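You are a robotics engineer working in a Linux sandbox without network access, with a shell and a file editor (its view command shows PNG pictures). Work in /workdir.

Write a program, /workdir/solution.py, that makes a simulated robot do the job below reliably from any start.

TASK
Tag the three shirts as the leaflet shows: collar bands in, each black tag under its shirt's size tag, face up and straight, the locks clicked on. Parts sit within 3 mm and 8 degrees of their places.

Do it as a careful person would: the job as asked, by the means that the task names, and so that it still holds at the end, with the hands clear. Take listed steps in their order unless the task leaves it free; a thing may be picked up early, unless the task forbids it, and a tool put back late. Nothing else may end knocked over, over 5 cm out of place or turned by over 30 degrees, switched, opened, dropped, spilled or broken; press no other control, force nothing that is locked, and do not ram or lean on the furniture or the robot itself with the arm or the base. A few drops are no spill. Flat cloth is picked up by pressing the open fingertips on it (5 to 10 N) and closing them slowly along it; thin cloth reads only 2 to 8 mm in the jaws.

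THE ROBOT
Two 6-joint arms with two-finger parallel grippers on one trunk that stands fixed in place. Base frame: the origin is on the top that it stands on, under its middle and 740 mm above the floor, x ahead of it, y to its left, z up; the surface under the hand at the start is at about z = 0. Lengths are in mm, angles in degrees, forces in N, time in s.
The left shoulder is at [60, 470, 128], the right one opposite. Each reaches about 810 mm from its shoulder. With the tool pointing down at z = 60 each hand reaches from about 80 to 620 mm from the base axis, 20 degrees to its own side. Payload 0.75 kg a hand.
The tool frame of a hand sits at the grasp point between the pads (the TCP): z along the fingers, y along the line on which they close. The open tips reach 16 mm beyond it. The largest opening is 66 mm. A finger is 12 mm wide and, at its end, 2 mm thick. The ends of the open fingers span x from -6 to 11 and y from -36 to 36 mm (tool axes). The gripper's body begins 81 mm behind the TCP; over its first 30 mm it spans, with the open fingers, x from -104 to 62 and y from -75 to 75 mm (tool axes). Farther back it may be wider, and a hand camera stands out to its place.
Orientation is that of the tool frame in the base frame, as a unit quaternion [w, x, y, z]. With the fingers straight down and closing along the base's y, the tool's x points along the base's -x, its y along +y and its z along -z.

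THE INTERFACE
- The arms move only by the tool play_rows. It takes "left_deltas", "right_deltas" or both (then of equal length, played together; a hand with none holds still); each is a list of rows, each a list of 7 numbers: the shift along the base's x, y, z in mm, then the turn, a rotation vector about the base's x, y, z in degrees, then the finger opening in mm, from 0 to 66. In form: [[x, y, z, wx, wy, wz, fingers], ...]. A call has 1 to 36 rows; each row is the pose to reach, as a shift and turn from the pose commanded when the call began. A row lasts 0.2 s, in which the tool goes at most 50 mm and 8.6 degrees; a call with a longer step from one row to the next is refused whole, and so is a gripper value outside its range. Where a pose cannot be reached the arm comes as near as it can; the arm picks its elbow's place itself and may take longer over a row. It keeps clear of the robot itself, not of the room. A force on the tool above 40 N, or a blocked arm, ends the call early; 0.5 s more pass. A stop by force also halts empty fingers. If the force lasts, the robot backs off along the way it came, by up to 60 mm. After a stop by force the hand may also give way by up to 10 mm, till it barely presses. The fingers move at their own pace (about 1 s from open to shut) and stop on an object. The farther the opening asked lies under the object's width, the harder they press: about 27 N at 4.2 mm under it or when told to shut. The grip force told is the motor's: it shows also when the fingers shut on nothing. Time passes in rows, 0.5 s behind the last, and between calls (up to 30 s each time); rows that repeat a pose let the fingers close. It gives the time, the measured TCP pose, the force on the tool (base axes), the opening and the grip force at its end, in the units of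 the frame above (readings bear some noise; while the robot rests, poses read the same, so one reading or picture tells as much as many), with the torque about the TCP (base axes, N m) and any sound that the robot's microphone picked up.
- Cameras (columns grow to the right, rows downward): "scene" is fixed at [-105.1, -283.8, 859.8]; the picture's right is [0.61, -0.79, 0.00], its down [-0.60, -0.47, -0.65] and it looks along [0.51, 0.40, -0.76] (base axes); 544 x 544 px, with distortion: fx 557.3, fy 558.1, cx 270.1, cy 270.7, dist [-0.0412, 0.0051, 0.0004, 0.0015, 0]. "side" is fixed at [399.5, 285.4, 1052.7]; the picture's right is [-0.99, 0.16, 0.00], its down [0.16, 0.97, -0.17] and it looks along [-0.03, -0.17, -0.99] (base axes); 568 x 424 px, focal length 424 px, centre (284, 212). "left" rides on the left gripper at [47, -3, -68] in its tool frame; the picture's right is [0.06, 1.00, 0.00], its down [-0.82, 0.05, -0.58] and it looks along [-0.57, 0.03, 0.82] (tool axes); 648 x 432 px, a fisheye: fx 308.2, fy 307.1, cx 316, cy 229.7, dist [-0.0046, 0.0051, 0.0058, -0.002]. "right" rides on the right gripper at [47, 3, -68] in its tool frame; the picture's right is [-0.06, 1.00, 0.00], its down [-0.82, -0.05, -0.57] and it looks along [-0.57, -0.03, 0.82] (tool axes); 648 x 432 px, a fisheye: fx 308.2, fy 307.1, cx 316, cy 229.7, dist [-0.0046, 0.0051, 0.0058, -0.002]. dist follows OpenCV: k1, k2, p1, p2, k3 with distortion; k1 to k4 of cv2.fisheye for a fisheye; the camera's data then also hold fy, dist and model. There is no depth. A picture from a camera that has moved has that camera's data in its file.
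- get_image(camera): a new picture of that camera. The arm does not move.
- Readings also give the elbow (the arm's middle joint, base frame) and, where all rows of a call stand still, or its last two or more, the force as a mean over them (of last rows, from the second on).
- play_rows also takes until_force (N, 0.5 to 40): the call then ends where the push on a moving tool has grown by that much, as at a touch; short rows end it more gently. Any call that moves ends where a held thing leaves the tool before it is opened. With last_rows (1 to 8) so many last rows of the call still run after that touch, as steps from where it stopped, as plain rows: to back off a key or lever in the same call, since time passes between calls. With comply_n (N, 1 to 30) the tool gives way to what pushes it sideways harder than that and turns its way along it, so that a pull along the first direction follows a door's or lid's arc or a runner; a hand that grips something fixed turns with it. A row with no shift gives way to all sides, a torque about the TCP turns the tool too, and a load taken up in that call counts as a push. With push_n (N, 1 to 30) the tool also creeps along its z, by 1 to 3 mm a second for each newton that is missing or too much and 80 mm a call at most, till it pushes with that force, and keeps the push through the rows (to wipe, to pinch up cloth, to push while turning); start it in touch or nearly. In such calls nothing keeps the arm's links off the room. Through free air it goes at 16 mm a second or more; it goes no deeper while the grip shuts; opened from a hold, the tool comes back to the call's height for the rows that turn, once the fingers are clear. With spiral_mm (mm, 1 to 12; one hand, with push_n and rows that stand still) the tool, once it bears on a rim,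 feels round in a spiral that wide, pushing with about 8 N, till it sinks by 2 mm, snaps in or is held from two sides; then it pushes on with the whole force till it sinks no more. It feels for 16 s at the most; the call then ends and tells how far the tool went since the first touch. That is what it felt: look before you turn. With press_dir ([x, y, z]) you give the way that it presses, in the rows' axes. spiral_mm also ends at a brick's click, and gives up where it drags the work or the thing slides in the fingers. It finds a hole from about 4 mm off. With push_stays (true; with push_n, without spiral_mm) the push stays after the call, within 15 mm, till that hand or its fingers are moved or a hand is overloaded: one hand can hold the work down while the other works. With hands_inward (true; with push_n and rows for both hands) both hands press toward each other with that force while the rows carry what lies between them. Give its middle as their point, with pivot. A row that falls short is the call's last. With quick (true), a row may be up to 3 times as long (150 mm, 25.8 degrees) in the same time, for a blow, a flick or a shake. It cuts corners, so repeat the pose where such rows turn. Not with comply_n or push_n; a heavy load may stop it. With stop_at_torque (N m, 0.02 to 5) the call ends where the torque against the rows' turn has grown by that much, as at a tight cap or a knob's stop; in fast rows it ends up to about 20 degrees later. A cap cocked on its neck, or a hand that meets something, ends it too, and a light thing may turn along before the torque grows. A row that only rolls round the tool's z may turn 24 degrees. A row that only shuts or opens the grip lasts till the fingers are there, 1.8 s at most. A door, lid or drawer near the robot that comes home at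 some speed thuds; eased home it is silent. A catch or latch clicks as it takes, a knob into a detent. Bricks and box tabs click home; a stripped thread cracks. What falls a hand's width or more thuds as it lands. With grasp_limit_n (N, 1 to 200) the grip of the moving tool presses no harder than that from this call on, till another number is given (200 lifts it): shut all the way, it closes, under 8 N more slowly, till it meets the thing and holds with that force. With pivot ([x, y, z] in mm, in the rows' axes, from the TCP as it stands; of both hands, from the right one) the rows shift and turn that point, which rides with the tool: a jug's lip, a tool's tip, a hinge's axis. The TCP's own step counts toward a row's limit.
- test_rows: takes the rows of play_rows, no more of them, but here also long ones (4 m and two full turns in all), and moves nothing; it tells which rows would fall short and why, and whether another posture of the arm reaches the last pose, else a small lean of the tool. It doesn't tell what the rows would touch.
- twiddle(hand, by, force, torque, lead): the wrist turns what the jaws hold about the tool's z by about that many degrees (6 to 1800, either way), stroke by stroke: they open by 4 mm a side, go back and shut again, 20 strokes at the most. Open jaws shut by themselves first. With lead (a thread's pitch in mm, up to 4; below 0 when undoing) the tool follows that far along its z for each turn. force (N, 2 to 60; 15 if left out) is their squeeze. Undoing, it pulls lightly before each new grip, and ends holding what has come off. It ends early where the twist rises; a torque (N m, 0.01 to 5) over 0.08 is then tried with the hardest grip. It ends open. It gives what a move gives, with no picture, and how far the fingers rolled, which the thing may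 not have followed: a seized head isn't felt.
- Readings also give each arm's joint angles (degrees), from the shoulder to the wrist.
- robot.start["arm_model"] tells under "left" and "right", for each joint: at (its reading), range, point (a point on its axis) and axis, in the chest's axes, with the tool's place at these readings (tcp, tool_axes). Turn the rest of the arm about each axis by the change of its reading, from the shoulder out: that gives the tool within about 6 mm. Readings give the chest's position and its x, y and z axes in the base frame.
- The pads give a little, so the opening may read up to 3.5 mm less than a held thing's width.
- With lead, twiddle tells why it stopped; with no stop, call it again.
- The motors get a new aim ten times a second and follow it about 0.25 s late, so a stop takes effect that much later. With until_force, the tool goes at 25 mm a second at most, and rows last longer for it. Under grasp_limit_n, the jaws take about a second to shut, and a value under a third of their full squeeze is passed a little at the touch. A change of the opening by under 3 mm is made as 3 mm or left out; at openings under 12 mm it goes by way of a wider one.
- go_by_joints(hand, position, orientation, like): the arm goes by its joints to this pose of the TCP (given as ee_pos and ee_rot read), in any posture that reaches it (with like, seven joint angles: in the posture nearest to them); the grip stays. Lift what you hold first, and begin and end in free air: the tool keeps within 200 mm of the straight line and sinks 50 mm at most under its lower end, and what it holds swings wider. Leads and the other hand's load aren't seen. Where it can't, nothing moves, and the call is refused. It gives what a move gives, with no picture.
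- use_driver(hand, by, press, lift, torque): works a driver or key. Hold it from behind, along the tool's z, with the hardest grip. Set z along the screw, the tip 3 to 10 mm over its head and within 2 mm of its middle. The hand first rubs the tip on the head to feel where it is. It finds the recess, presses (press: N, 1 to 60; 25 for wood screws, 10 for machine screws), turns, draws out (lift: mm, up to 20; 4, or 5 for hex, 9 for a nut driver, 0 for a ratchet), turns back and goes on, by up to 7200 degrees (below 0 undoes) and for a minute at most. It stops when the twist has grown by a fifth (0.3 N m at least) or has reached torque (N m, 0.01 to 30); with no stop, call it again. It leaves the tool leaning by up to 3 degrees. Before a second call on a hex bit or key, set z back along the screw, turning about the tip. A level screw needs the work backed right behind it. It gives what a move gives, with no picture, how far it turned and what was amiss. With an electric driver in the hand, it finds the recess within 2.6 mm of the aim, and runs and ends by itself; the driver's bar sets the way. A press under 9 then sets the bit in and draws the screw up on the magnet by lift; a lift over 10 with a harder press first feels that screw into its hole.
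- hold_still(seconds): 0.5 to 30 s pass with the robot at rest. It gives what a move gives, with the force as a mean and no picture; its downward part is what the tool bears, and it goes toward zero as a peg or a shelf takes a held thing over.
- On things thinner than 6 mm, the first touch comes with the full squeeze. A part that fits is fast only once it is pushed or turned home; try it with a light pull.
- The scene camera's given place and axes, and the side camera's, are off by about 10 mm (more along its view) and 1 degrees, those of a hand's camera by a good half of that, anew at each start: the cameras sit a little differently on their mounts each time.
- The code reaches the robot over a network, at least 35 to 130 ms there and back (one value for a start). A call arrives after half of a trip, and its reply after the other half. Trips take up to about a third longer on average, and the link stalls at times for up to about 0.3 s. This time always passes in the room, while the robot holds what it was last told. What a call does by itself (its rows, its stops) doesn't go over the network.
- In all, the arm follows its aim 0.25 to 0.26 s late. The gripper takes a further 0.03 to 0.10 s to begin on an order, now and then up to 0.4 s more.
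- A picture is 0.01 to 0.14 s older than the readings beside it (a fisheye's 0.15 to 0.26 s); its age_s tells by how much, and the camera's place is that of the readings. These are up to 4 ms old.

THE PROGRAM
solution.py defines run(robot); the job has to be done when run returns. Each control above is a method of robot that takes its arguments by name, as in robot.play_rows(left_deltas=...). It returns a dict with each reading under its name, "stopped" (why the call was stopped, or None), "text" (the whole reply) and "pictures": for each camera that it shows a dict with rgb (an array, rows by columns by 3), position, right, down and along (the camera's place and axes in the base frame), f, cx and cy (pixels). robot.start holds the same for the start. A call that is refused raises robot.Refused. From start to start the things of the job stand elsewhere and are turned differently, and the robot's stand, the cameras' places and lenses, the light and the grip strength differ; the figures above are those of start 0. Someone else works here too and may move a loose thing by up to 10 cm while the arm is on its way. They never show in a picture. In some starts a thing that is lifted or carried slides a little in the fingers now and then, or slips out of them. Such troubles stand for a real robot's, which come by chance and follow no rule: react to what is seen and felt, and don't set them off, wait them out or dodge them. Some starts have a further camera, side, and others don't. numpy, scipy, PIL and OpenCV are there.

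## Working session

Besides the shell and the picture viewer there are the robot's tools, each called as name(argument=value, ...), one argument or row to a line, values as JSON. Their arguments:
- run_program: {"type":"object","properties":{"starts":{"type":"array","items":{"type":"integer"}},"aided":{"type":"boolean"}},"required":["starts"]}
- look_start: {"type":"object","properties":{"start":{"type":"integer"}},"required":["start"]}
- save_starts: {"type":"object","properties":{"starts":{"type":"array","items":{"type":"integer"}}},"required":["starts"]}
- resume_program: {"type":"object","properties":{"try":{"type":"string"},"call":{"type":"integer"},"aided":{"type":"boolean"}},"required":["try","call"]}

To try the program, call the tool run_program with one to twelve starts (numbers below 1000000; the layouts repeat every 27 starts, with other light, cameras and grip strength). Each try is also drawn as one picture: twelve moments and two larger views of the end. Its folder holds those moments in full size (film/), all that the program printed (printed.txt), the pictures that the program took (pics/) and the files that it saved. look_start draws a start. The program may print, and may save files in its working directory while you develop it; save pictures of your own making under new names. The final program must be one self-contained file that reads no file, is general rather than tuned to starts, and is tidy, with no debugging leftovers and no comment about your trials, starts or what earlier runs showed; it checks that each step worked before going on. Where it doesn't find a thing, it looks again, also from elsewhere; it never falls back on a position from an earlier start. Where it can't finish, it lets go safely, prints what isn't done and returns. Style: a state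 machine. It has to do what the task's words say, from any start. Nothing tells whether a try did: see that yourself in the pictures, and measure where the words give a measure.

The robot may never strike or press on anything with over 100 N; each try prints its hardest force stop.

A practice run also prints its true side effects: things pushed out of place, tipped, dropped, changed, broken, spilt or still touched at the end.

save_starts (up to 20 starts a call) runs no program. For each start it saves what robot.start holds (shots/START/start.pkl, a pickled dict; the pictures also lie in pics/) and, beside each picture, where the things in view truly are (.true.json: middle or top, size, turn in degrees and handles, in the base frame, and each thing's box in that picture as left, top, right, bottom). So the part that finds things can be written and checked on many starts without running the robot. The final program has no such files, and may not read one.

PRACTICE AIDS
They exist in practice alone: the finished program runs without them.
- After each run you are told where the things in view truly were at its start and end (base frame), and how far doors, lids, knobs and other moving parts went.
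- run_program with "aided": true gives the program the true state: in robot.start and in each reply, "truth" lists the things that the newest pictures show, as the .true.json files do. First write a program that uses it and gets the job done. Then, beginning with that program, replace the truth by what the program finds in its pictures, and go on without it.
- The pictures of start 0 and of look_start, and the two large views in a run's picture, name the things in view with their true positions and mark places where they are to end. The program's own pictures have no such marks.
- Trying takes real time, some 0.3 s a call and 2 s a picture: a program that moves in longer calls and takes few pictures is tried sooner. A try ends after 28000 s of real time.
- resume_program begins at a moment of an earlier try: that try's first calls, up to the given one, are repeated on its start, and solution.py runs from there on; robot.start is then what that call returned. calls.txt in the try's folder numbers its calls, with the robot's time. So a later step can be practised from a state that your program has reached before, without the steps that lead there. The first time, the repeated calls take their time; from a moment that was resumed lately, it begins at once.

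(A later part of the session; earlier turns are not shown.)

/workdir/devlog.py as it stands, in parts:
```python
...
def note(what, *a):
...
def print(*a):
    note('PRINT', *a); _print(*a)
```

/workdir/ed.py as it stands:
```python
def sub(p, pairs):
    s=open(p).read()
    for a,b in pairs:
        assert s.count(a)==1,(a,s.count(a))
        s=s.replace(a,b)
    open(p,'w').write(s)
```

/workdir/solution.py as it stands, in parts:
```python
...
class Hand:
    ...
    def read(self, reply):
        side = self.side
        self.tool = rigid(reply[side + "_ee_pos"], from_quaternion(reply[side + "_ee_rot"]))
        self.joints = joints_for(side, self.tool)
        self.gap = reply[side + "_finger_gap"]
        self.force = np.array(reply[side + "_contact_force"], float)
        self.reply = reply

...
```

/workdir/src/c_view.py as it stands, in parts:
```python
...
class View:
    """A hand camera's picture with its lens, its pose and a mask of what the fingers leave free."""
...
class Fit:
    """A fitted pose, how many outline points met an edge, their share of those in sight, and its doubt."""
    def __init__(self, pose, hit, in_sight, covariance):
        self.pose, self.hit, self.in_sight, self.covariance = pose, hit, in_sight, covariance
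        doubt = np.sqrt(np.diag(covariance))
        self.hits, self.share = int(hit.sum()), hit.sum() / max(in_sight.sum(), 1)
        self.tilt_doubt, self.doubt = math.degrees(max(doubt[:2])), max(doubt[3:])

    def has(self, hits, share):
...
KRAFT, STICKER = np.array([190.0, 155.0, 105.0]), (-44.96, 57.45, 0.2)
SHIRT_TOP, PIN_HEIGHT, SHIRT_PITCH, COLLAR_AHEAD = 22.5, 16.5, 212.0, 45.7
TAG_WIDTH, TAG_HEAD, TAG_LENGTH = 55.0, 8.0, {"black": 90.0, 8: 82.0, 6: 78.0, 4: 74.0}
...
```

```bash
cd /workdir && cat src/e_parts.py
```

```text
# ---------------------------------------------------------------- how the parts are held and where they go

def lattice(xs, ys, zs=(0,)):
    return np.array(list(itertools.product(xs, ys, zs)), float)


class Kind:
    """What the program knows of a kind of part.

    rest, yaws: how it is laid out. heights, tilts: how else it may lie. seat, stopovers: where it goes on a shirt.
    grips, turns, opening, fingers, squeeze, gaps: how it is taken, the room that needs, and the gaps that show a hold.
    plainly, held_plainly, found_plainly: the outline points, and their share, that it needs laid out, held and fallen.
    slides: how it may shift in the fingers. berth: how far fingers that take another part stay above it.
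    loose, slide, seated, askew: how far a fit may stray, for it lying, held, in its seat and fallen.
    """
    stands, middle, drop, berth = (), 0.0, 0.5, 0.0
    loose, seated, askew = (3, 3, 8, 8, 8, 8), (3, 3, 8, 8, 8, 8), (8, 8, 8, 8, 8, 8)


class Band(Kind):
    """Pinched by its wall, so that it stays round."""
    name, shape, held_shape, seated_shape = "collar band", BAND, BAND, SEATED_BAND
    rest, heights, yaws, turns, width = BAND_HEIGHT, (20, 31, 42, 53), range(-90, 90, 15), (0, 180), 45.0
    plainly, held_plainly, found_plainly, slide = (50, 0.7), (30, 0.6), (50, 0.73), (4, 4, 6, 3, 3, 3)
    opening, squeeze, gaps, headroom = 16.0, 5.0, (1.0, 5.0), 12.0
    slides = variations((-6, -3, 0, 3, 6), zs=(-6, -3, 0, 3), leans=range(-30, 31, 6), yaws=range(-30, 31, 6))
    tilts = variations((-3, 0, 3), (-3, 0, 3), rolls=range(-30, 31, 10), leans=range(-30, 31, 10), yaws=(-10, 0, 10))
    fingers = np.vstack([lattice((-5, 0, 5), (-11, -8, -4, 4, 8, 11)), lattice((-6, 0, 7), (-14, 14), [7])])
    hulls = [np.vstack([oval((0, 0, z), *BAND_RADII, 2, BORDER, angle - 10, angle + 30)[0] for z in (0, -BAND_HEIGHT)])
             for angle in range(0, 360, 20)]
    seat = place(COLLAR_AHEAD, 0, 19.5)
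    stopovers = [place(x, y, 19.0) for x in (-60, -95) for y in (55, -55)]

    def __init__(self):
        self.grips = []
        for skew, yaw, lean, side in itertools.product((0, 20), (0, 20, -20, 40, -40), (10, 20, 0, -10, -20, -30), (1, -1)):
            normal = side * about_z(math.radians(yaw - side * skew))[:2, 1]
            if not skew or (abs(yaw) < 30 and lean < -15):
                self.grips.append(place(*(BAND_RADII * unit(BAND_RADII * normal)), -6, yaw, lean))

    def sits(self, error):
        return np.linalg.norm(error[:2, 3]) < 2.5 and error[2, 3] < 2.5 and tilt_of(error) < 4 and abs(wrap(yaw_of(error), 180)) < 6


class Tag(Kind):
    """Held by its long edges, gently; the fingertips need room under them."""
    rest, yaws, turns, width, drop, berth = 14.5, range(-12, 13, 4), (0,), 50.0, 5.0, 3.0
    plainly, held_plainly, found_plainly = (50, 0.7), (30, 0.6), (45, 0.65)
    loose, slide, seated = (3, 3, 3, 8, 8, 8), (3, 4, 3, 3, 3, 3), (3, 3, 3, 8, 8, 8)
    opening, squeeze, gaps, headroom = OPEN, 4.0, (52.0, 56.5), 8.0
    slides = variations(range(-15, 16, 3), zs=(-4, -2, 0, 2, 4), leans=range(-32, 33, 4), yaws=(-4, 0, 4))
    tilts = variations(zs=(-4, 0, 4), rolls=(-8, 0, 8), leans=(-8, 0, 8), yaws=(-3, 0, 3))
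    fingers = np.vstack([lattice((-5, 0, 5), (-35, -31, -27.5, 27.5, 31, 35)), lattice((-7, 0, 9), (-40, -33, 33, 40), [10]),
                         lattice((-9, 0, 12), (-44, -33, 33, 44), [20]), lattice((-60, 0, 109), (-75, 0, 75), [85])])

    def __init__(self, size):
        self.name = "black tag" if size == "black" else f"size {size} tag"
        self.shape = self.held_shape = self.seated_shape = TAGS[size]
        self.foot = TAG_HEAD - TAG_LENGTH[size]
        self.middle = middle = (self.foot + TAG_HEAD) / 2
        self.hulls = [lattice((TAG_HEAD, self.foot), (-TAG_WIDTH / 2, TAG_WIDTH / 2))]
        self.stands = [lattice((middle - 44, middle + 44), (-60, 60), [-9.5]),  # the rack
                       lattice((middle - 34, middle + 32), (-12, 12), [-1]),  # its riser
                       lattice((middle + 130, middle + 250), (-150, 150), [250])]  # room left to the leaflet
        self.seat = place(z=2.8 if size == "black" else 3.8)
        self.stopovers = [place(-136 - middle, 0, 2.8)]
        stations = [(middle, 16), (middle, 22), (middle, 27), (middle - 12, 27), (middle - 22, 27)]
        stations += itertools.product((middle - 12, middle + 12, self.foot + 13, TAG_HEAD - 13, self.foot + 9, TAG_HEAD - 9),
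                                      (10, 18, 2, 27))
        self.grips = [place(x, 0, -6, 0, lean) for x, lean in stations]

    def face(self, margin):
        """Points all over the tag and so far round it."""
        half = TAG_WIDTH / 2 + margin
        return lattice(np.linspace(self.foot - margin, TAG_HEAD + margin, 16), np.linspace(-half, half, 11))

    def sits(self, error):
        aside = carry(error, [self.middle, 0, 0]) - [self.middle, 0, 0]
        return np.linalg.norm(aside[:2]) < 2.3 and abs(yaw_of(error)) < 3 and error[2, 3] < 3 and tilt_of(error) < 6


class Lock(Kind):
    """Gripped hard, to be pressed home."""
    name, shape, held_shape, seated_shape = "lock", LOCK, HELD_LOCK, LOCK
    rest, heights, yaws, turns, width = 19.0, (14, 19, 27, 38, 50), (0,), (0, 20, -20, 40, -40), 25.0
    plainly, held_plainly, found_plainly = (34, 0.75), (8, 0.45), (34, 0.82)
    loose = askew = (0.5, 0.5, 0.1, 8, 8, 2)
    slide, seated = (1, 2, 0.1, 3, 1, 2), (0.1, 0.1, 0.1, 0.4, 0.4, 3)
    opening, squeeze, gaps, headroom = 34.0, 200.0, (9.0, 14.0), 10.0
    slides = variations(range(-6, 7, 2), zs=range(-6, 7, 2), leans=(-10, 0, 10))
    tilts = variations()
    fingers = np.vstack([lattice((-5, 0, 5), (-20, -17, -13, -9, 9, 13, 17, 20)), lattice((-6, 0, 8), (-24, -17, 17, 24), [9])])
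    hulls = [np.vstack([oval((0, 0, z), LOCK_RADIUS, LOCK_RADIUS, 12, BORDER)[0] for z in (0, -LOCK_HEIGHT)])]
    seat = place(z=19.5)
    stopovers = [place(x, y, 13.0) for x in (-60, -100) for y in (-58, 58)]
    grips = [place(0, 0, -9, 0, lean) for lean in (16, 22, 28)]

    def sits(self, error):
        return np.linalg.norm(error[:2, 3]) < 1.5 and error[2, 3] < 5

    def is_home(self, part, error):
        """Two of three signs: it clicked, it has borne the hardest press, it is seen right down."""
        return int(part.clicked) + int(part.pressed) + int(error[2, 3] < 0.85) >= 2


BANDS, BLACK_TAGS, LOCKS = Band(), Tag("black"), Lock()
SIZE_TAGS = {size: Tag(size) for size in SHIRTS}
STEPS = [dict.fromkeys(SHIRTS, BANDS), dict.fromkeys(SHIRTS, BLACK_TAGS), SIZE_TAGS, dict.fromkeys(SHIRTS, LOCKS)]


class Shirt:
    """A shirt, where it was last seen, the parts in place on it by kind, and whether these may have been disturbed."""
    blocks = [lattice((-163, 87), (-113, 113), [-10.5]), lattice((-151, 74), (-95, 95), [-0.3]),  # board, cloth
              lattice((-125, 6), (-11, 11), [1.8]), lattice((-1.5, 1.5), (-1.5, 1.5), [PIN_HEIGHT]),  # placket, pin
              lattice((-160, -134), (48, 72), [3]), lattice((-160, -134), (-48, -72), [3]),  # clips
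              oval((COLLAR_AHEAD, 0, 11), 29, 37, 24, BORDER)[0]]

    def __init__(self, size):
        self.size, self.shape, self.pose, self.wears, self.disturbed = size, SHIRTS[size], None, {}, False

    def bears(self, pose):
        x, y = (inverse(self.pose) @ pose)[:2, 3]
        return -151 < x < 74 and abs(y) < 95

    def needs(self):
        """The kinds of part that are not yet on it, in the leaflet's order."""
        return [step[self.size] for step in STEPS if step[self.size] not in self.wears]

    def has_caught(self, part):
        """Whether the part lies on its pin or in its collar, however straight."""
        error = (inverse(self.pose @ part.kind.seat) @ part.pose)[:3, 3]
        return part.kind in self.needs() and np.linalg.norm(error[:2]) < 6 and error[2] < 7


class Part:
    """A part, where it was last seen, and whether it has left the place where it was laid out."""

    def __init__(self, kind, pose):
        self.kind, self.pose, self.print = kind, pose, None
        self.astray = self.clicked = self.pressed = False
        self.slack = 4.0  # by how much a grip on it may be shallower than usual

    @property
    def middle(self):
        return self.pose @ place(self.kind.middle)

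    def seen(self, view, fit):
        self.pose = fit.pose
        if isinstance(self.kind, Tag) and (self.print is None or fit.has(70, 0.9)):
            self.print = Print(view, fit.pose, self.kind.foot)


class Leg:
    """One carry by one hand: from where a part lies to its seat on a shirt, or to a stopover there."""

    def __init__(self, hand, grip, turned, shirt, spot, final):
        self.hand, self.grip, self.turned, self.shirt, self.spot, self.final = hand, grip, turned, shirt, spot, final


class Relief:
    """The heights of what is on the table, on a millimetre grid, from blocks given by their corners."""
    STRIDE, STRIDES = 4.0, 45
    NEIGHBOURS = [(i, j) for i in (-1, 0, 1) for j in (-1, 0, 1) if i or j]

    def __init__(self, blocks):
        heights = np.zeros((1800, 1800), np.float32)
        for block in sorted(blocks, key=lambda block: block[:, 2].max()):
            cv2.fillConvexPoly(heights, cv2.convexHull(self.cells(block)), block[:, 2].max())
        self.heights = cv2.dilate(heights, np.ones((5, 5), np.uint8))

    @staticmethod
    def cells(points):
        return np.clip(np.round(points[..., :2]).astype(np.int32) + 900, 0, 1799)

    def under(self, points):
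        cells = self.cells(points)
        return self.heights[cells[..., 1], cells[..., 0]]

    def lift(self, kind, hand):
        """How far above this pose a hand that takes such a part has to stay."""
        points = carry(hand, kind.fingers)
        return np.max(self.under(points) + 1 - points[:, 2], initial=0)

    def way_to_edge(self, kind, pose):
        """The poses through which a tag can be slid, never uphill and wide of obstacles, until one end overhangs."""
        steps, middle = self.STRIDE * np.arange(-self.STRIDES, self.STRIDES + 1), carry(pose, [kind.middle, 0, 0])
        if self.under(middle) < 1:
            return []
        shifts = lattice(steps, steps).reshape(len(steps), len(steps), 3)

        def ground(points):
            return self.under(carry(pose, points) + shifts[:, :, None])

        top, support = ground(kind.face(-4)).max(2), ground(lattice(kind.middle + np.array([-8, 0, 8]), (-8, 0, 8)))
        room = top - np.min([ground(lattice((x - 8, x, x + 8), (-37, -32, -27, 27, 32, 37))).max(2)
                             for x in (kind.foot + 11, TAG_HEAD - 11)], axis=0)
        reach = np.min([np.linalg.norm((middle + shifts - shoulder)[..., :2], axis=2) for shoulder in SHOULDER.values()], axis=0)
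        goals = ((room > 4.5) & (top - support.min(2) < 4) & (np.linalg.norm(shifts, axis=2) > 7)
                 & (160 < reach) & (reach < 640) & (self.under(middle + shifts + [120, 0, 0]) < 100))
        toll = 1 + np.clip(ground(kind.face(8)).max(2) - np.maximum(support.max(2), top.clip(0, middle[2])), 0, 3)
        toll[support.max(2) > middle[2] + 3] = 50
        toll[0] = toll[:, 0] = np.inf
        costs = np.where(goals, 5 * toll, np.inf)
        moves = [np.where(np.roll(top, move, (0, 1)) < top + 0.5, toll * math.hypot(*move), np.inf) for move in self.NEIGHBOURS]
        for _ in range(2 * self.STRIDES):
            options = np.stack([np.roll(costs, move, (0, 1)) + cost for move, cost in zip(self.NEIGHBOURS, moves)], -1)
            costs = np.minimum(costs, options.min(2))
        cell, way = (self.STRIDES, self.STRIDES), []
        while np.isfinite(costs[cell]) and options[cell].min() <= costs[cell] + 1e-3:
            cell = tuple(np.subtract(cell, self.NEIGHBOURS[options[cell].argmin()]))
            way.append(shifted(pose, *shifts[cell]))
        return way
```

```bash
cd /workdir && sed -n 1,300p src/f_job.py
```

```text
# ---------------------------------------------------------------- the job

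PARK = {"left": place(300, 400, 170, 0, 5), "right": place(300, -290, 170, 0, 5)}
LOOKOUTS = {"right": [place(300, -250, 190, 20, 5), place(230, -110, 160, 0, 5), place(270, 20, 130, -15, 20),
                      place(400, -20, 130, 10, 28), place(420, -170, 110, 0, 25)],
            "left": [place(240, 60, 130, -15, 20), place(230, 240, 160, 0, 0), place(400, 130, 130, 0, 28), place(400, 330, 130, 0, 25),
                     place(430, 480, 160, 0, 15), place(290, 480, 170, 20, 0), place(230, 500, 170, 0, -22)]}
LOCK_ON_TIP = 9.0  # how far above its seat a lock rests on the pin's tip
MOST_SETBACKS, MOST_STATES = 15, 120  # since a part was last put in place


class Job:
    """The state machine: each state is a method that returns the next state."""

    def __init__(self, robot):
        self.robot = robot
        self.hands = {side: Hand(robot, side) for side in LOOKOUTS}
        self.filter = OffsetFilter(self.hands.values())
        self.shirts, self.parts, self.rack = {}, [], []
        self.hand = self.hands["right"]
        self.part = self.shirt = self.leg = self.held = self.lost = self.origin = None
        self.setbacks = self.states = self.surveys = 0

    def run(self):
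        state = self.prepare
        while state:
            self.states += 1
            if self.setbacks > MOST_SETBACKS or self.states > MOST_STATES:
                state = self.leave
            try:
                state = state()
            except (Setback, self.robot.Refused) as setback:
                self.count(setback)
                state = None if state == self.leave else self.recover
        self.report()

    def count(self, setback):
        print("Setback:", setback)
        self.setbacks += 1

    def report(self):
        for size in SHIRTS:
            if size not in self.shirts:
                print(f"Not done: shirt {size} was not found.")
            elif self.shirts[size].needs():
                print(f"Not done on shirt {size}:", ", ".join(kind.name for kind in self.shirts[size].needs()))
            else:
                print(f"Shirt {size} is tagged.")

    def use(self, hand):
        """Makes this the hand at work, with the other one out of its way."""
        for other in self.hands.values():
            if other is not hand and abs(other.pose[1, 3]) < abs(PARK[other.side][1, 3]) - 20:
                self.hand = other
                other.travel(PARK[other.side])
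        self.hand = hand
        return hand

    def hand_for(self, pose):
        """The hand at work if it gets to this pose, else the one on that side."""
        return self.use(self.hand if self.hand.leeway(pose) > 2 else self.hands["left" if pose[1, 3] > 0 else "right"])

    def others(self, part):
        """The kinds and poses of all other parts, loose or in place."""
        return ([(other.kind, other.pose) for other in self.parts if other is not part]
                + [(kind, shirt.pose @ kind.seat) for shirt in self.shirts.values() for kind in shirt.wears])

    def relief(self, part, gripping=True):
        """The surroundings of this part, for gripping it or for sliding it."""
        blocks = self.rack + [carry(shirt.pose, block) for shirt in self.shirts.values() for block in shirt.blocks]
        for kind, pose in self.others(part):
            blocks += [carry(shifted(pose, z=kind.berth * gripping), hull) for hull in kind.hulls]
        return Relief(blocks)

    # ---- seeing

    def see_shirt(self, shirt, view):
        """Finds the shirt near where it was; what lies on it is left out of the picture."""
        for kind, pose in self.others(self.part):
            if apart(pose, shirt.pose) < 160:
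                view.hide_part(kind, pose, 9)
        fit = view.search(shirt.shape, shirt.pose, (1, 1, 1.5, 4, 4, 2.5), 3)
        if not fit.has(35, 0.85):
            wider = view.search(shirt.shape, shirt.pose, (2, 2, 3, 8, 8, 5), 15, range(-6, 7, 3))
            fit = wider if wider.share > fit.share + 0.05 else fit
        note("shirt", shirt.size, fit, shirt.pose)
        if not fit.has(35, 0.72):
            raise Setback(f"shirt {shirt.size} is not where it was")
        shirt.pose = self.filter.learn(self.hand, view, shirt.size, fit)

    def see_part(self, span):
        """Finds the part within so many mm of where it was."""
        part, kind, view = self.part, self.part.kind, self.hand.look()
        fit = view.search(kind.shape, part.pose, kind.loose, span, (-6, 0, 6) if span > 5 and kind is not LOCKS else (0,))
        note("part", kind.name, fit, part.pose)
        if not view.confirms(kind.shape, fit):
            raise Setback(f"the {kind.name} is not where it was")
        part.seen(view, fit)

    def see_held(self, shape=None):
        """Measures how the part sits in the fingers; returns the picture with the part masked."""
        hand, kind = self.hand, self.part.kind
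        view, shape = hand.look(), shape or kind.held_shape
        fit = view.fit(shape, hand.pose @ self.held, kind.slide)
        if fit.share < 0.8:
            slid = view.best(shape, hand.pose @ kind.slides @ self.held, kind.slide)
            fit = slid if slid.share > fit.share + 0.15 and slid.hits > fit.hits else fit
        note("held", kind.name, fit, hand.pose @ self.held)
        if not fit.has(*kind.held_plainly):
            raise Setback(f"the {kind.name} is not in the fingers as it should be")
        self.held = inverse(hand.pose) @ fit.pose
        view.hide_part(kind, fit.pose)
        return view

    def spot_shirts(self, picture, *hidden):
        """Notes the shirts that this picture shows well, anywhere in it; hidden: kinds and poses of parts that cover them."""
        view, found = self.hand.view(picture), []
        for kind, pose in hidden:
            view.hide_part(kind, pose, 9)
        for guess in view.sweep(SHIRTS[4], SHIRT_TOP, range(-20, 21, 4), 6, 2.5):
            if apart(guess, view.pose) < 260 and all(apart(guess, pose) > 100 for pose in found):
                guess = view.fit(SHIRTS[4], guess, (3, 3, 3, 8, 8, 8), 9).pose
                size = view.hue(carry(guess, oval(STICKER, 12, 12, 16, BORDER)[0]))
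                if size in SHIRTS:
                    shirt = self.shirts.get(size) or Shirt(size)
                    for kind in shirt.wears:
                        view.hide_part(kind, guess @ kind.seat, 9)
                    fit = view.fit(shirt.shape, guess, (3, 3, 3, 8, 8, 8), 6)
                    note("spot shirt", size, fit, np.eye(4))
                    if fit.has(70, 0.85):
                        found.append(fit.pose)
                        shirt.pose = self.filter.learn(self.hand, view, size, fit)
                        self.shirts[size] = shirt

    def spot_parts(self, views):
        """Notes the missing parts that these pictures show lying as they were laid out, the plainest first."""
        for kind in self.missing():
            sightings = [(view, view.fit(kind.shape, guess, (1, 1, kind.loose[2], 5, 5, 2), 4))
                         for view in views for guess in view.sweep(kind.shape, kind.rest, kind.yaws, 16)
                         if apart(guess, view.pose) < 300 and not any(shirt.bears(guess) for shirt in self.shirts.values())]
            for view, fit in sorted(sightings, key=lambda sighting: -sighting[1].hits * sighting[1].share / sighting[1].doubt ** 0.1):
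                if (kind in self.missing() and fit.has(*kind.plainly) and view.shows(kind.shape, fit.pose)
                        and all(apart(fit.pose, part.pose) > min(kind.width, part.kind.width) for part in self.parts)):
                    note("spot", kind.name, fit, np.eye(4))
                    part = Part(kind, fit.pose)
                    part.seen(view, fit)
                    part.pose = at_height(levelled(fit.pose), kind.rest)
                    self.parts.append(part)
                    self.rack += [carry(part.pose, block) for block in kind.stands]

    def find(self, part, picture):
        """Whether this picture shows the part, wherever and however it lies; if so, notes its pose and the shirts' anew."""
        kind, view, middle, fits = part.kind, self.hand.view(picture), place(part.kind.middle), []
        guesses = (part.print.sightings(view) if part.print
                   else [pose for height in kind.heights for pose in view.sweep(kind.shape, height, kind.yaws, 10)])
        for guess in guesses:
            fit = view.best(kind.shape, guess @ middle @ kind.tilts @ inverse(middle), kind.askew)
            if (fit.has(*kind.found_plainly) and view.shows(kind.shape, fit.pose)
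                    and tilt_of(fit.pose) < 50 and -8 < fit.pose[2, 3] < 80 and apart(fit.pose, view.pose) < 220
                    and (not part.print or part.print.likeness(view, fit.pose) > 0.5)
                    and all(apart(fit.pose, pose) > (7 if part.print else 20) for other, pose in self.others(part) if other is kind)):
                fits.append(fit)
        if not fits:
            return False
        fit = max(fits, key=lambda fit: fit.hits * fit.share)
        self.spot_shirts(picture, (kind, fit.pose))
        part.pose, part.astray = self.hand.pose @ inverse(view.hand) @ fit.pose, True
        note("found", kind.name, fit, np.eye(4))
        for shirt in self.shirts.values():
            shirt.disturbed |= shirt.bears(part.middle)
        return True

    # ---- planning

    def missing(self):
        """The kinds of which fewer parts have been seen than are still needed."""
        needed = collections.Counter(kind for step in STEPS for kind in step.values())
        needed.subtract(kind for kind, _ in self.others(None))
        return list(+needed)

    def legs(self, part, pose, relief, shirt, spot, final):
        """The ways in which one hand can take the part from this pose to this spot on the shirt, deep and easy grips first."""
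        kind = part.kind
        for most, leeway, hand, grip in itertools.product((1.5, part.slack), (14, 6, 0), self.hands.values(), kind.grips):
            ends = [spot @ place(yaw=yaw) for yaw in kind.turns if abs(wrap(yaw + yaw_of(grip))) < 70]
            end = next((end for end in ends if hand.reaches(shirt.pose @ end @ grip, 14)), None)
            for yaw in kind.turns if end is not None else ():
                start = pose @ place(yaw=yaw) @ grip
                if abs(yaw_of(start)) < 80 and relief.lift(kind, start) <= most and hand.reaches(start, leeway):
                    yield Leg(hand, grip, place(yaw=yaw), shirt, end, final)

    def stopovers(self, kind):
        """The spots on the shirts where such a part can be put down for a while, those between the arms first."""
        return sorted(((host, spot) for host in self.shirts.values() for spot in kind.stopovers),
                      key=lambda stop: abs((stop[0].pose @ stop[1])[1, 3]))

    def route(self, part, shirt):
        """The legs that bring the part to its seat on this shirt, by a stopover if no hand reaches both."""
        kind, relief = part.kind, self.relief(part)
        direct = next(self.legs(part, part.pose, relief, shirt, kind.seat, True), None)
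        if direct:
            return [direct]
        for host, spot in self.stopovers(kind)[:4]:
            last = next(self.legs(part, host.pose @ spot, relief, shirt, kind.seat, True), None)
            first = last and next(self.legs(part, part.pose, relief, host, spot, False), None)
            if first:
                return [first, last]
        return None

    # ---- moving

    def holds(self):
        return self.held is not None and self.part.kind.gaps[0] < self.hand.gap < self.part.kind.gaps[1]

    def hanging(self):
        """How far the held part reaches below the fingertips."""
        pose = self.hand.pose
        return max(0.0, pose[2, 3] - carry(pose @ self.held, np.vstack(self.part.kind.hulls))[:, 2].min())

    def over(self, rise, back=0.0):
        """The hand's pose that puts the held part so far above its spot."""
        return self.leg.shirt.pose @ place(-back, 0, rise) @ self.leg.spot @ inverse(self.held)

    def divert(self):
        """Sends the held part to the first stopover within reach."""
        leg = self.leg
        for leg.shirt, leg.spot in self.stopovers(self.part.kind):
            leg.final = False
            if self.hand.leeway(self.over(15)) > 0:
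                return

    def let_go(self):
        hand, kind = self.hand, self.part.kind
        self.part.pose, self.part.astray = hand.pose @ self.held, True
        hand.grip(kind.opening)
        self.held = None
        hand.move(shifted(hand.pose, z=kind.headroom + 15), 5)
        hand.grip(OPEN)

    def wipe(self, way, point, opening=26.0, push=10.0):
        """Slides the tag through these poses, with the fingertips pressed down at this point on it or beside it."""
        tag, touches = self.part, [place(*point, 0, lean) for lean in (10, 20, 0, 30, 40, -10)]
        choices = ((hand, touch) for leeway, hand, touch in itertools.product((8, 0), self.hands.values(), touches)
                   if all(hand.reaches(pose @ touch, leeway) for pose in (tag.pose, way[-1])))
        hand, touch = next(choices, (None, None))
        if hand is None:
            raise Setback(f"the {tag.kind.name} is out of reach")
        self.use(hand).travel(hand.within_reach(shifted(tag.pose @ touch, z=35)))
        before = tag.pose
        self.see_part(6)
        hand.grip(opening)
        hand.settle(shifted(tag.pose @ touch, z=6), 1.0)
        hand.lower(7)
        touch = inverse(before) @ hand.pose
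        hand.follow([hand.joints] * 2 + [hand.solve(pose @ touch) for pose in way], touching=True, push=push)
        tag.pose = hand.pose @ inverse(touch)
        hand.withdraw()
        hand.grip(OPEN)

    # ---- the states

    def prepare(self):
        """Looks around with both hands, calibrates them by what they saw, and notes all shirts and parts."""
        for hand in self.hands.values():
            hand.anchor(50)
        pictures = {}
        for side, lookouts in LOOKOUTS.items():
            hand = self.use(self.hands[side])
            hand.move(at_height(lookouts[0], 240))
            pictures[hand] = []
            for pose in lookouts:
                hand.move(pose)
                pictures[hand].append(hand.picture())
            fit = find_fingers(hand, pictures[hand])
            note("fingers", side, fit, np.eye(4))
            if fit.has(60, 0.7):
                hand.mount = inverse(fit.pose) @ hand.mount
            for picture in pictures[hand]:
                self.spot_shirts(picture)
        self.spot_parts([hand.view(picture) for hand in pictures for picture in pictures[hand]])
        return self.choose

    def survey(self):
        """Looks around again, from other places than before, until all that is still needed has been seen."""
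        self.surveys += 1
        ahead, aside = ((0, 0), (30, 60), (-30, -60), (50, -30), (-50, 30))[self.surveys % 5]
        for side, lookouts in LOOKOUTS.items():
            for pose in lookouts:
                hand = self.use(self.hands[side])
                hand.travel(hand.within_reach(shifted(pose, ahead, aside)))
                picture = hand.picture()
                self.spot_shirts(picture)
                if self.lost and self.lost.kind in self.missing() and self.find(self.lost, picture):
                    self.part = self.lost
                    self.parts.append(self.part)
                    return self.seek
                self.spot_parts([hand.view(picture)])
                if len(self.shirts) == len(SHIRTS) and not self.missing():
```

```bash
cd /workdir && sed -n 301,580p src/f_job.py; cat devlog.py
```

```text
                    return self.choose
        return self.choose

    def choose(self):
        """Picks the next carry of the first step that is not yet done on all shirts."""
        self.part = self.leg = None
        if len(self.shirts) < len(SHIRTS):
            raise Setback("not all shirts are in sight")
        for self.shirt in self.shirts.values():
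            if self.shirt.disturbed and all(apart(part.middle, self.shirt.pose @ place(-37)) > 75 for part in self.parts):
                return self.review
        for step in STEPS:
            waiting = [shirt for shirt in self.shirts.values() if step[shirt.size] not in shirt.wears]
            if not waiting:
                continue
            routes, costs = {}, np.full((len(self.parts), len(waiting)), 1e6)
            for (i, part), (j, shirt) in itertools.product(enumerate(self.parts), enumerate(waiting)):
                route = part.kind is step[shirt.size] and self.route(part, shirt)
                if route:
                    routes[i, j], costs[i, j] = route, 1000 * len(route) + apart(part.pose, shirt.pose) ** 2 / 1000
            for i, part in enumerate(self.parts):
                if part.astray and isinstance(part.kind, Tag) and part.kind in step.values() and costs[i].min() == 1e6:
                    self.part, self.origin = part, part.middle
                    return self.drag
            pairs = [pair for pair in zip(*linear_sum_assignment(costs)) if pair in routes]
            if not pairs:
                self.parts = [part for part in self.parts if part.kind not in step.values()]
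                raise Setback(f"no {step[waiting[0].size].name} is in sight and in reach")
            pair = max(pairs, key=lambda pair: (self.parts[pair[0]].astray, len(routes[pair])))
            self.part, self.leg = self.parts[pair[0]], routes[pair][0]
            self.origin = self.part.middle
            note("choose", self.part.kind.name, self.leg)
            return self.pick
        return self.leave

    def pick(self):
        part, kind, grip = self.part, self.part.kind, self.leg.turned @ self.leg.grip
        hand, above = self.use(self.leg.hand), place(z=kind.headroom - grip[2, 3])
        hand.grip(OPEN)
        hand.travel(hand.within_reach(shifted(part.pose @ above @ grip, z=45)))
        self.see_part(15)
        if not hand.reaches(part.pose @ grip, -1):
            return self.choose
        hand.move(part.pose @ above @ grip, 15)
        self.see_part(3)
        lift = self.relief(part).lift(kind, part.pose @ grip)
        if lift > part.slack + 1:
            return self.choose
        hand.grip(kind.opening)
        hand.settle(part.pose @ place(z=lift) @ grip, 1.0, 5)
        if lift > 1.5:
            part.slack = 2.5
            hand.lower(2.5)
        self.held, hand.heard = inverse(hand.pose) @ part.pose @ self.leg.turned, ""
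        hand.grip(0.0, kind.squeeze)
        note("gap", hand.gap, kind.name, round(lift, 1))
        if not self.holds():
            raise Setback(f"the fingers missed the {kind.name}")
        hand.move(hand.within_reach(at_height(hand.pose, CRUISE + self.hanging())), 8)
        self.see_held()
        return self.bring

    def bring(self):
        hand, leg, kind = self.hand, self.leg, self.part.kind
        if hand.leeway(self.over(15)) < 0:
            self.divert()
        self.shirt, back = leg.shirt, (leg.spot @ inverse(self.held))[0, 3] + 40
        hand.travel(hand.within_reach(self.over(42, back)), self.hanging())
        self.see_shirt(self.shirt, self.see_held())
        if not leg.final:
            return self.set_down
        return {BANDS: self.insert, LOCKS: self.cap}.get(kind, self.thread)

    def regrip(self):
        """Has the held part put down, to be taken anew."""
        self.hand.withdraw()
        self.divert()
        return self.set_down

    def set_down(self):
        """Puts the part down at a stopover."""
        self.hand.travel(self.over(14), self.hanging())
        self.hand.settle(self.over(9), 1.5)
        self.hand.move(self.over(self.part.kind.drop), 2)
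        self.let_go()
        self.part.pose = self.leg.shirt.pose @ self.leg.spot
        return self.choose

    def insert(self):
        """Lowers the band into the collar."""
        hand = self.hand
        hand.move(hand.within_reach(self.over(40)))
        hand.move(self.over(15), 8)
        self.see_shirt(self.shirt, self.see_held())
        hand.settle(self.over(13), 1.0)
        hand.move(self.over(5), 1.5)
        self.see_shirt(self.shirt, self.see_held(SEATED_BAND))
        hand.move(self.over(-0.5), 1.5)
        self.let_go()
        return self.check

    def thread(self):
        """Lowers the tag's hole over the pin, and lets go once the tag is seen below the pin's tip."""
        hand, tip = self.hand, PIN_HEIGHT - self.leg.spot[2, 3]
        for _ in range(3):
            hand.move(self.over(tip + 6), 8)
            self.see_shirt(self.shirt, self.see_held())
            hand.settle(self.over(tip + 3), 1.0)
            hand.move(self.over(tip - 4), 1.5)
            self.see_shirt(self.shirt, self.see_held())
            hole = inverse(self.shirt.pose) @ hand.pose @ self.held
            note("hole", hole)
            if hole[2, 3] < PIN_HEIGHT - 1.5:
                hand.move(self.over(tip - 6), 1.5)
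                self.let_go()
                return self.check
        self.count(f"the {self.part.kind.name} does not go onto the pin")
        return self.regrip

    def cap(self):
        """Sets the lock over the pin, and presses as hard as the fingers' hold on it allows."""
        hand = self.hand

        def rise():
            return (hand.pose - self.over(0))[2, 3]

        for _ in range(3):
            hand.move(self.over(LOCK_ON_TIP + 7), 8)
            self.see_shirt(self.shirt, self.see_held())
            hand.settle(self.over(LOCK_ON_TIP + 3, -1), 0.7)
            hand.lower(rise() - 4)
            note("cap", (hand.pose - self.over(0))[:3, 3], hand.force)
            if hand.bear_down(self.over(0, -1), (3, 4, 5), lambda: rise() < LOCK_ON_TIP - 1.7):
                hand.move(self.over(1.5, -1), 1.5, touching=True)
                hand.bear_down(self.over(0, -1), range(12, 33, 5), lambda: hand.clicked or rise() < -3)
                self.let_go()
                self.part.clicked = hand.clicked
                return self.check
        raise Setback("the lock does not go over the pin")

    def press(self):
        """Presses on the lock's top with the edge of the shut fingertips, harder and harder until it clicks."""
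        hand, lock = self.hand, self.part
        tips = self.shirt.pose @ LOCKS.seat @ place(lean=16) @ place(5.5)
        hand.grip(0.0)
        hand.move(shifted(tips, z=14), 12)
        hand.settle(shifted(tips, z=5), 0.7)
        hand.heard = ""
        hand.lower(5)
        lock.pressed = not hand.bear_down(hand.pose, (10, 16, 21, 25, 28, 31, 20, 12), lambda: hand.clicked)
        hand.release()
        lock.clicked = hand.clicked or (lock.clicked and "pop" not in hand.heard)
        if lock.pressed:
            self.count("no click came from the lock")
        return self.check

    def check(self):
        """Looks, with the hand clear, whether the part sits as it should."""
        shirt, part, kind = self.shirt, self.part, self.part.kind
        lookout = shirt.pose @ place(-45, (0, 18, -18)[self.setbacks % 3], 60, 0, 6)
        hand = self.hand_for(lookout)
        hand.travel(hand.within_reach(lookout))
        picture = hand.picture()
        view = hand.view(picture)
        view.hide_part(kind, shirt.pose @ kind.seat, 9)
        view.hide_part(kind, part.pose, 9)
        self.see_shirt(shirt, view)
        seat, view = shirt.pose @ kind.seat, hand.view(picture)
        if LOCKS in shirt.wears:
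            view.hide_part(LOCKS, shirt.pose @ LOCKS.seat)
        guess = seat @ place(yaw=yaw_of(part.pose) - yaw_of(seat))
        fit = view.search(kind.seated_shape, guess, kind.seated, 0 if kind is LOCKS else 5)
        note("check", kind.name, fit, seat)
        if not (part.clicked or view.confirms(kind.seated_shape, fit)):
            raise Setback(f"the {kind.name} is not on shirt {shirt.size}")
        part.pose = fit.pose
        if not (part.clicked or kind.sits(inverse(seat) @ fit.pose)):
            self.count(f"the {kind.name} does not yet sit right on shirt {shirt.size}")
            return self.straighten if isinstance(kind, Tag) and shirt.has_caught(part) else self.choose
        if kind is LOCKS and not kind.is_home(part, inverse(seat) @ fit.pose):
            return self.press
        self.parts.remove(part)
        shirt.wears[kind], shirt.disturbed = part, kind is LOCKS
        self.setbacks = self.states = 0
        return self.choose

    def review(self):
        """Has the uppermost tag of a shirt checked again, which may have been turned since it was put on."""
        shirt, shirt.disturbed = self.shirt, False
        for kind in (SIZE_TAGS[shirt.size], BLACK_TAGS):
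            if kind in shirt.wears:
                self.part = shirt.wears.pop(kind)
                self.parts.append(self.part)
                return self.check
        return self.choose

    def straighten(self):
        """Turns a tag that hangs askew on its pin: a black tag by its face, a size tag by its edge, so that the black one stays."""
        kind, pose = self.part.kind, self.part.pose
        askew = wrap(yaw_of(pose) - yaw_of(self.shirt.pose))
        side = math.copysign(1, askew)

        def way(lead):
            return [pose @ place(yaw=-yaw) for yaw in np.linspace(0, askew + side * lead, 4 + round(abs(askew) / 3))]

        if kind is BLACK_TAGS:
            self.wipe(way(2), (kind.middle - 20, 0, 0))
        else:
            self.wipe(way(5), (kind.middle - 20, -side * (TAG_WIDTH / 2 + 7), -kind.seat[2, 3]), opening=0.0, push=2.0)
        self.part.pose = pose @ place(yaw=-askew)
        return self.check

    def drag(self):
        """Slides a tag that lies too flat to be gripped toward an edge."""
        tag, relief = self.part, self.relief(self.part, gripping=False)
        askew = wrap(yaw_of(tag.pose) - yaw_of(self.shirt.pose), 180)
        turns = [tag.middle @ place(yaw=-yaw) @ place(-tag.kind.middle) for yaw in np.linspace(0, askew, 2 + round(abs(askew) / 3))]
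        for last, pose in enumerate(turns):
            way = relief.way_to_edge(tag.kind, pose)
            if way:
                note("drag", tag.kind.name, tag.pose, last, len(way), way[-1])
                self.count(f"the {tag.kind.name} lies too flat to be gripped")
                self.wipe((turns[:last + 1] + way)[:19], (tag.kind.middle, 0, 0))
                return self.seek
        raise Setback(f"the {tag.kind.name} can neither be gripped nor slid")

    def seek(self):
        """Looks for the part from above: where it was lost, around there, and back along the way it came."""
        part = self.part
        spots = part.middle[:3, 3] + lattice((0, 70, -70, 140), (0, 70, -70, 140, -140)) + 12 * (self.setbacks % 3 - 1)
        spots = sorted(spots, key=lambda spot: 2 * apart(place(*spot), part.middle) + apart(place(*spot), self.origin))
        for x, y, _ in spots[:10]:
            lookout = place(np.clip(x - 20, 190, 460), y, 105, 0, np.interp(x, (150, 250, 350, 500), (-25, -5, -5, 10)))
            hand = self.hand_for(lookout)
            if hand.reaches(hand.within_reach(lookout), -2):
                hand.travel(hand.within_reach(lookout))
                if self.find(part, hand.picture()):
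                    self.shirt = next((shirt for shirt in self.shirts.values() if shirt.has_caught(part)), None)
                    return self.check if self.shirt else self.choose
        self.lost = part
        self.parts.remove(part)
        raise Setback(f"the {part.kind.name} is lost")

    def recover(self):
        """Gets the hand clear after a setback; carries on with a part that it still holds, else looks for it."""
        hand, part = self.hand, self.part
        if self.held is not None and part.kind is LOCKS:
            part.clicked = hand.clicked
        if self.holds() and not part.clicked:
            hand.withdraw()
            self.spot_shirts(hand.picture(), (part.kind, hand.pose @ self.held))
            return self.bring if self.setbacks % 3 else self.regrip
        if self.held is not None:
            part.pose, self.held = hand.pose @ self.held, None
        hand.release()
        if part and part.clicked:
            self.spot_shirts(hand.picture())
            return self.check
        return self.seek if part in self.parts else self.survey

    def leave(self):
        """Puts down what is still held, and takes both hands out of the way."""
        if self.holds() and not self.part.clicked:
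            self.regrip()
            self.set_down()
        for hand in self.hands.values():
            hand.release()
            hand.travel(PARK[hand.side])


def run(robot):
    Job(robot).run()


# ================================================================ development only
import pickle, traceback, time as _time
np.set_printoptions(precision=2, suppress=True, linewidth=170)
DEV = dict(calls=[], views=[], fits=[], notes=[])
def show(p): return np.r_[p[:3,3],yaw_of(p),np.degrees(p[0,2]),np.degrees(p[1,2])]
def _strip(r):
    r = dict(r)
    if r.get('pictures'):
        r['pictures'] = {k: {a: b for a, b in v.items() if a != 'rgb'} for k, v in r['pictures'].items()}
    return r
class Spy:
    def __init__(s, robot): s._r = robot; s.start = robot.start; s.Refused = robot.Refused; DEV['start'] = _strip(robot.start)
    def __getattr__(s, name):
        f = getattr(s._r, name)
        def g(**kw):
            if len(DEV['calls']) > 1500: raise SystemError('too many calls')
            cut = False
            if name == 'play_rows' and DEV.get('countdown') is not None:
                key = next(k for k in kw if k.endswith('_deltas')); rows = kw[key]; n = DEV['countdown']
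                if rows[-1][6] > 1: DEV['countdown'] = None
                elif n >= len(rows): DEV['countdown'] -= len(rows)
                else:
                    rows = (rows + rows[-1:] * 4)[:n + 4]
                    kw = dict(kw); kw[key] = [r if i < n else r[:6] + [66.0] for i, r in enumerate(rows)]; cut = True; DEV['countdown'] = None
            r = f(**kw)
            if cut: r = dict(r, stopped='HARNESS: the held thing left the tool'); r[key[:-7] + '_finger_gap'] = 0.0
            DEV['calls'].append((name, kw, _strip(r)))
            if name == 'get_image':
                for p in r['pictures'].values(): p['call'] = len(DEV['calls'])
                DEV['truth'] = r.get('truth')
            return r
        return g
_vi = View.__init__
def _vinit(s, picture, pose, hand=None, gap=OPEN):
    _vi(s, picture, pose, hand, gap); s.id = len(DEV['views'])
    DEV['views'].append(dict(pic={a: b for a, b in picture.items() if a != 'rgb'}, pose=pose, hand=hand, gap=gap, hidden=[]))
View.__init__ = _vinit
_vh = View.hide
def _vhide(s, points, rim=5):
    _vh(s, points, rim)
    if hasattr(s, 'id'): DEV['views'][s.id]['hidden'].append((np.array(points), rim))
View.hide = _vhide
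def _name(shape):
    for k, v in globals().items():
        if v is shape and k.isupper(): return k
        if isinstance(v, dict) and k.isupper() and k != 'DEV':
            for a, b in v.items():
                if b is shape: return f'{k}[{a!r}]'
_depth = [0]
def _wrapfit(fn):
    def g(s, shape, guess, *a, **k):
        _depth[0] += 1
        try: f = fn(s, shape, guess, *a, **k)
        finally: _depth[0] -= 1
        if not _depth[0] and f is not None and hasattr(s, 'id'):
            DEV['fits'].append(dict(view=s.id, shape=_name(shape), guess=guess if guess.ndim == 2 else guess[len(guess) // 2], args=a, kw=k, fn=fn.__name__, pose=f.pose, hit=f.hit, in_sight=f.in_sight, hits=f.hits, share=f.share, doubt=f.doubt, tilt_doubt=f.tilt_doubt))
        return f
    return g
View.fit = _wrapfit(View.fit); View.search = _wrapfit(View.search); View.best = _wrapfit(View.best)
def things(robot, name):
    return sorted([t for t in robot.start['truth'] if name in t['name']], key=lambda t: -t['centre'][1])
def now(name): return [(t['name'], t['centre'], t['yaw'], t['tilt']) for t in DEV.get('truth') or [] if name in t['name']]
_run = run
def run(robot):
    try: _run(Spy(robot))
    except Exception: print(traceback.format_exc()[-1000:])
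    finally:
        pickle.dump(DEV, open('log.pkl', 'wb')); open('notes.txt', 'w').write('\n'.join(DEV['notes']) + '\n')
def note(what, *a):
    def f(x):
        if isinstance(x, Fit): return f'hits {x.hits} share {x.share:.2f} doubt {x.doubt:.2f}/{x.tilt_doubt:.2f}'
        if isinstance(x, Leg): return f'{x.hand.side} grip {show(x.grip).round(0)} turn {yaw_of(x.turned):.0f} -> {x.shirt.size} {show(x.spot)[:4].round(0)} final {x.final}'
        if isinstance(x, np.ndarray) and x.shape == (4, 4): return str(show(x).round(1))
        return str(x)
    a = list(a)
    if what == 'gap' and 'TROUBLE' in globals(): DEV['countdown'] = TROUBLE(a[1])
    if len(a) == 3 and isinstance(a[1], Fit): a[2] = inverse(a[2]) @ a[1].pose
    if what == 'check':
        names = dict(collar='band', black='black', size='size', lock='lock'); p = DEV['fits'][-1]['pose']
        a += [[t[1:] for t in now(names[a[0].split()[0]]) if math.dist(t[1][:2], p[:2, 3]) < 60]]
    DEV['notes'].append(' '.join([f'c{len(DEV["calls"])} v{len(DEV["views"])-1}', what, *map(f, a)]))
_print = print
def print(*a):
    note('PRINT', *a); _print(*a)
```

```bash
cd /workdir && cp -r src src_ctx8 && python3 - <<'E'
from ed import sub
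sub('src/c_view.py', [
("""        self.pose, self.hit, self.in_sight, self.covariance = pose, hit, in_sight, covariance
        doubt = np.sqrt(np.diag(covariance))
        self.hits, self.share = int(hit.sum()), hit.sum() / max(in_sight.sum(), 1)
        self.tilt_doubt, self.doubt = math.degrees(max(doubt[:2])), max(doubt[3:])
""", """        self.pose, self.covariance = pose, covariance
        self.hits, self.share = int(hit.sum()), hit.sum() / max(in_sight.sum(), 1)
        self.doubt = math.sqrt(max(np.diag(covariance)[3:]))
"""),
("SHIRT_TOP, PIN_HEIGHT, SHIRT_PITCH, COLLAR_AHEAD = 22.5, 16.5, 212.0, 45.7", "SHIRT_TOP, PIN_HEIGHT, COLLAR_AHEAD = 22.5, 16.5, 45.7"),
])
sub('devlog.py', [("_vh = View.hide\n", """_fi = Fit.__init__
def _finit(s, pose, hit, in_sight, covariance):
    _fi(s, pose, hit, in_sight, covariance); s.hit, s.in_sight = hit, in_sight; s.tilt_doubt = math.degrees(math.sqrt(max(np.diag(covariance)[:2])))
Fit.__init__ = _finit
_vh = View.hide
""")])
E
cat > fin.sh <<'E'
#!/bin/bash
# final build: no notes, no logging
cd /workdir; cat src/*.py | grep -v '^ *note(' > solution.py; python3 -m py_compile solution.py
E
chmod +x fin.sh; ./fin.sh; wc solution.py; grep -n 'note(\|now(\|truth\|pickle\|open(' solution.py
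python3 -m pyflakes solution.py 2>&1 | head
python3 - <<'E'
import ast, collections, re
src=open('/workdir/solution.py').read()
t=ast.parse(src)
stores=collections.Counter(); loads=collections.Counter()
for n in ast.walk(t):
    if isinstance(n,ast.Name): (loads if isinstance(n.ctx,ast.Load) else stores)[n.id]+=1
    elif isinstance(n,ast.Attribute): (loads if isinstance(n.ctx,ast.Load) else stores)[n.attr]+=1
    elif isinstance(n,(ast.FunctionDef,ast.ClassDef)): stores[n.name]+=1
    elif isinstance(n,ast.arg): stores[n.arg]+=1
print('never loaded:',[k for k in stores if not loads[k]])
# unused args / locals per function
for f in ast.walk(t):
    if isinstance(f,ast.FunctionDef):
        l={n.id for n in ast.walk(f) if isinstance(n,ast.Name) and isinstance(n.ctx,ast.Load)}
        s={n.id for n in ast.walk(f) if isinstance(n,ast.Name) and isinstance(n.ctx,ast.Store)}|{a.arg for a in f.args.args}
        u=s-l-{'self','_'}
        if u: print(f.name,u)
print('longest line',max(len(l) for l in src.splitlines()))
E
```

```text
 1616  9800 82391 solution.py
python3.13: No module named pyflakes
never loaded: ['__init__', '_', 'score']
sweep {'score'}
outline {'camera'}
longest line 136
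```

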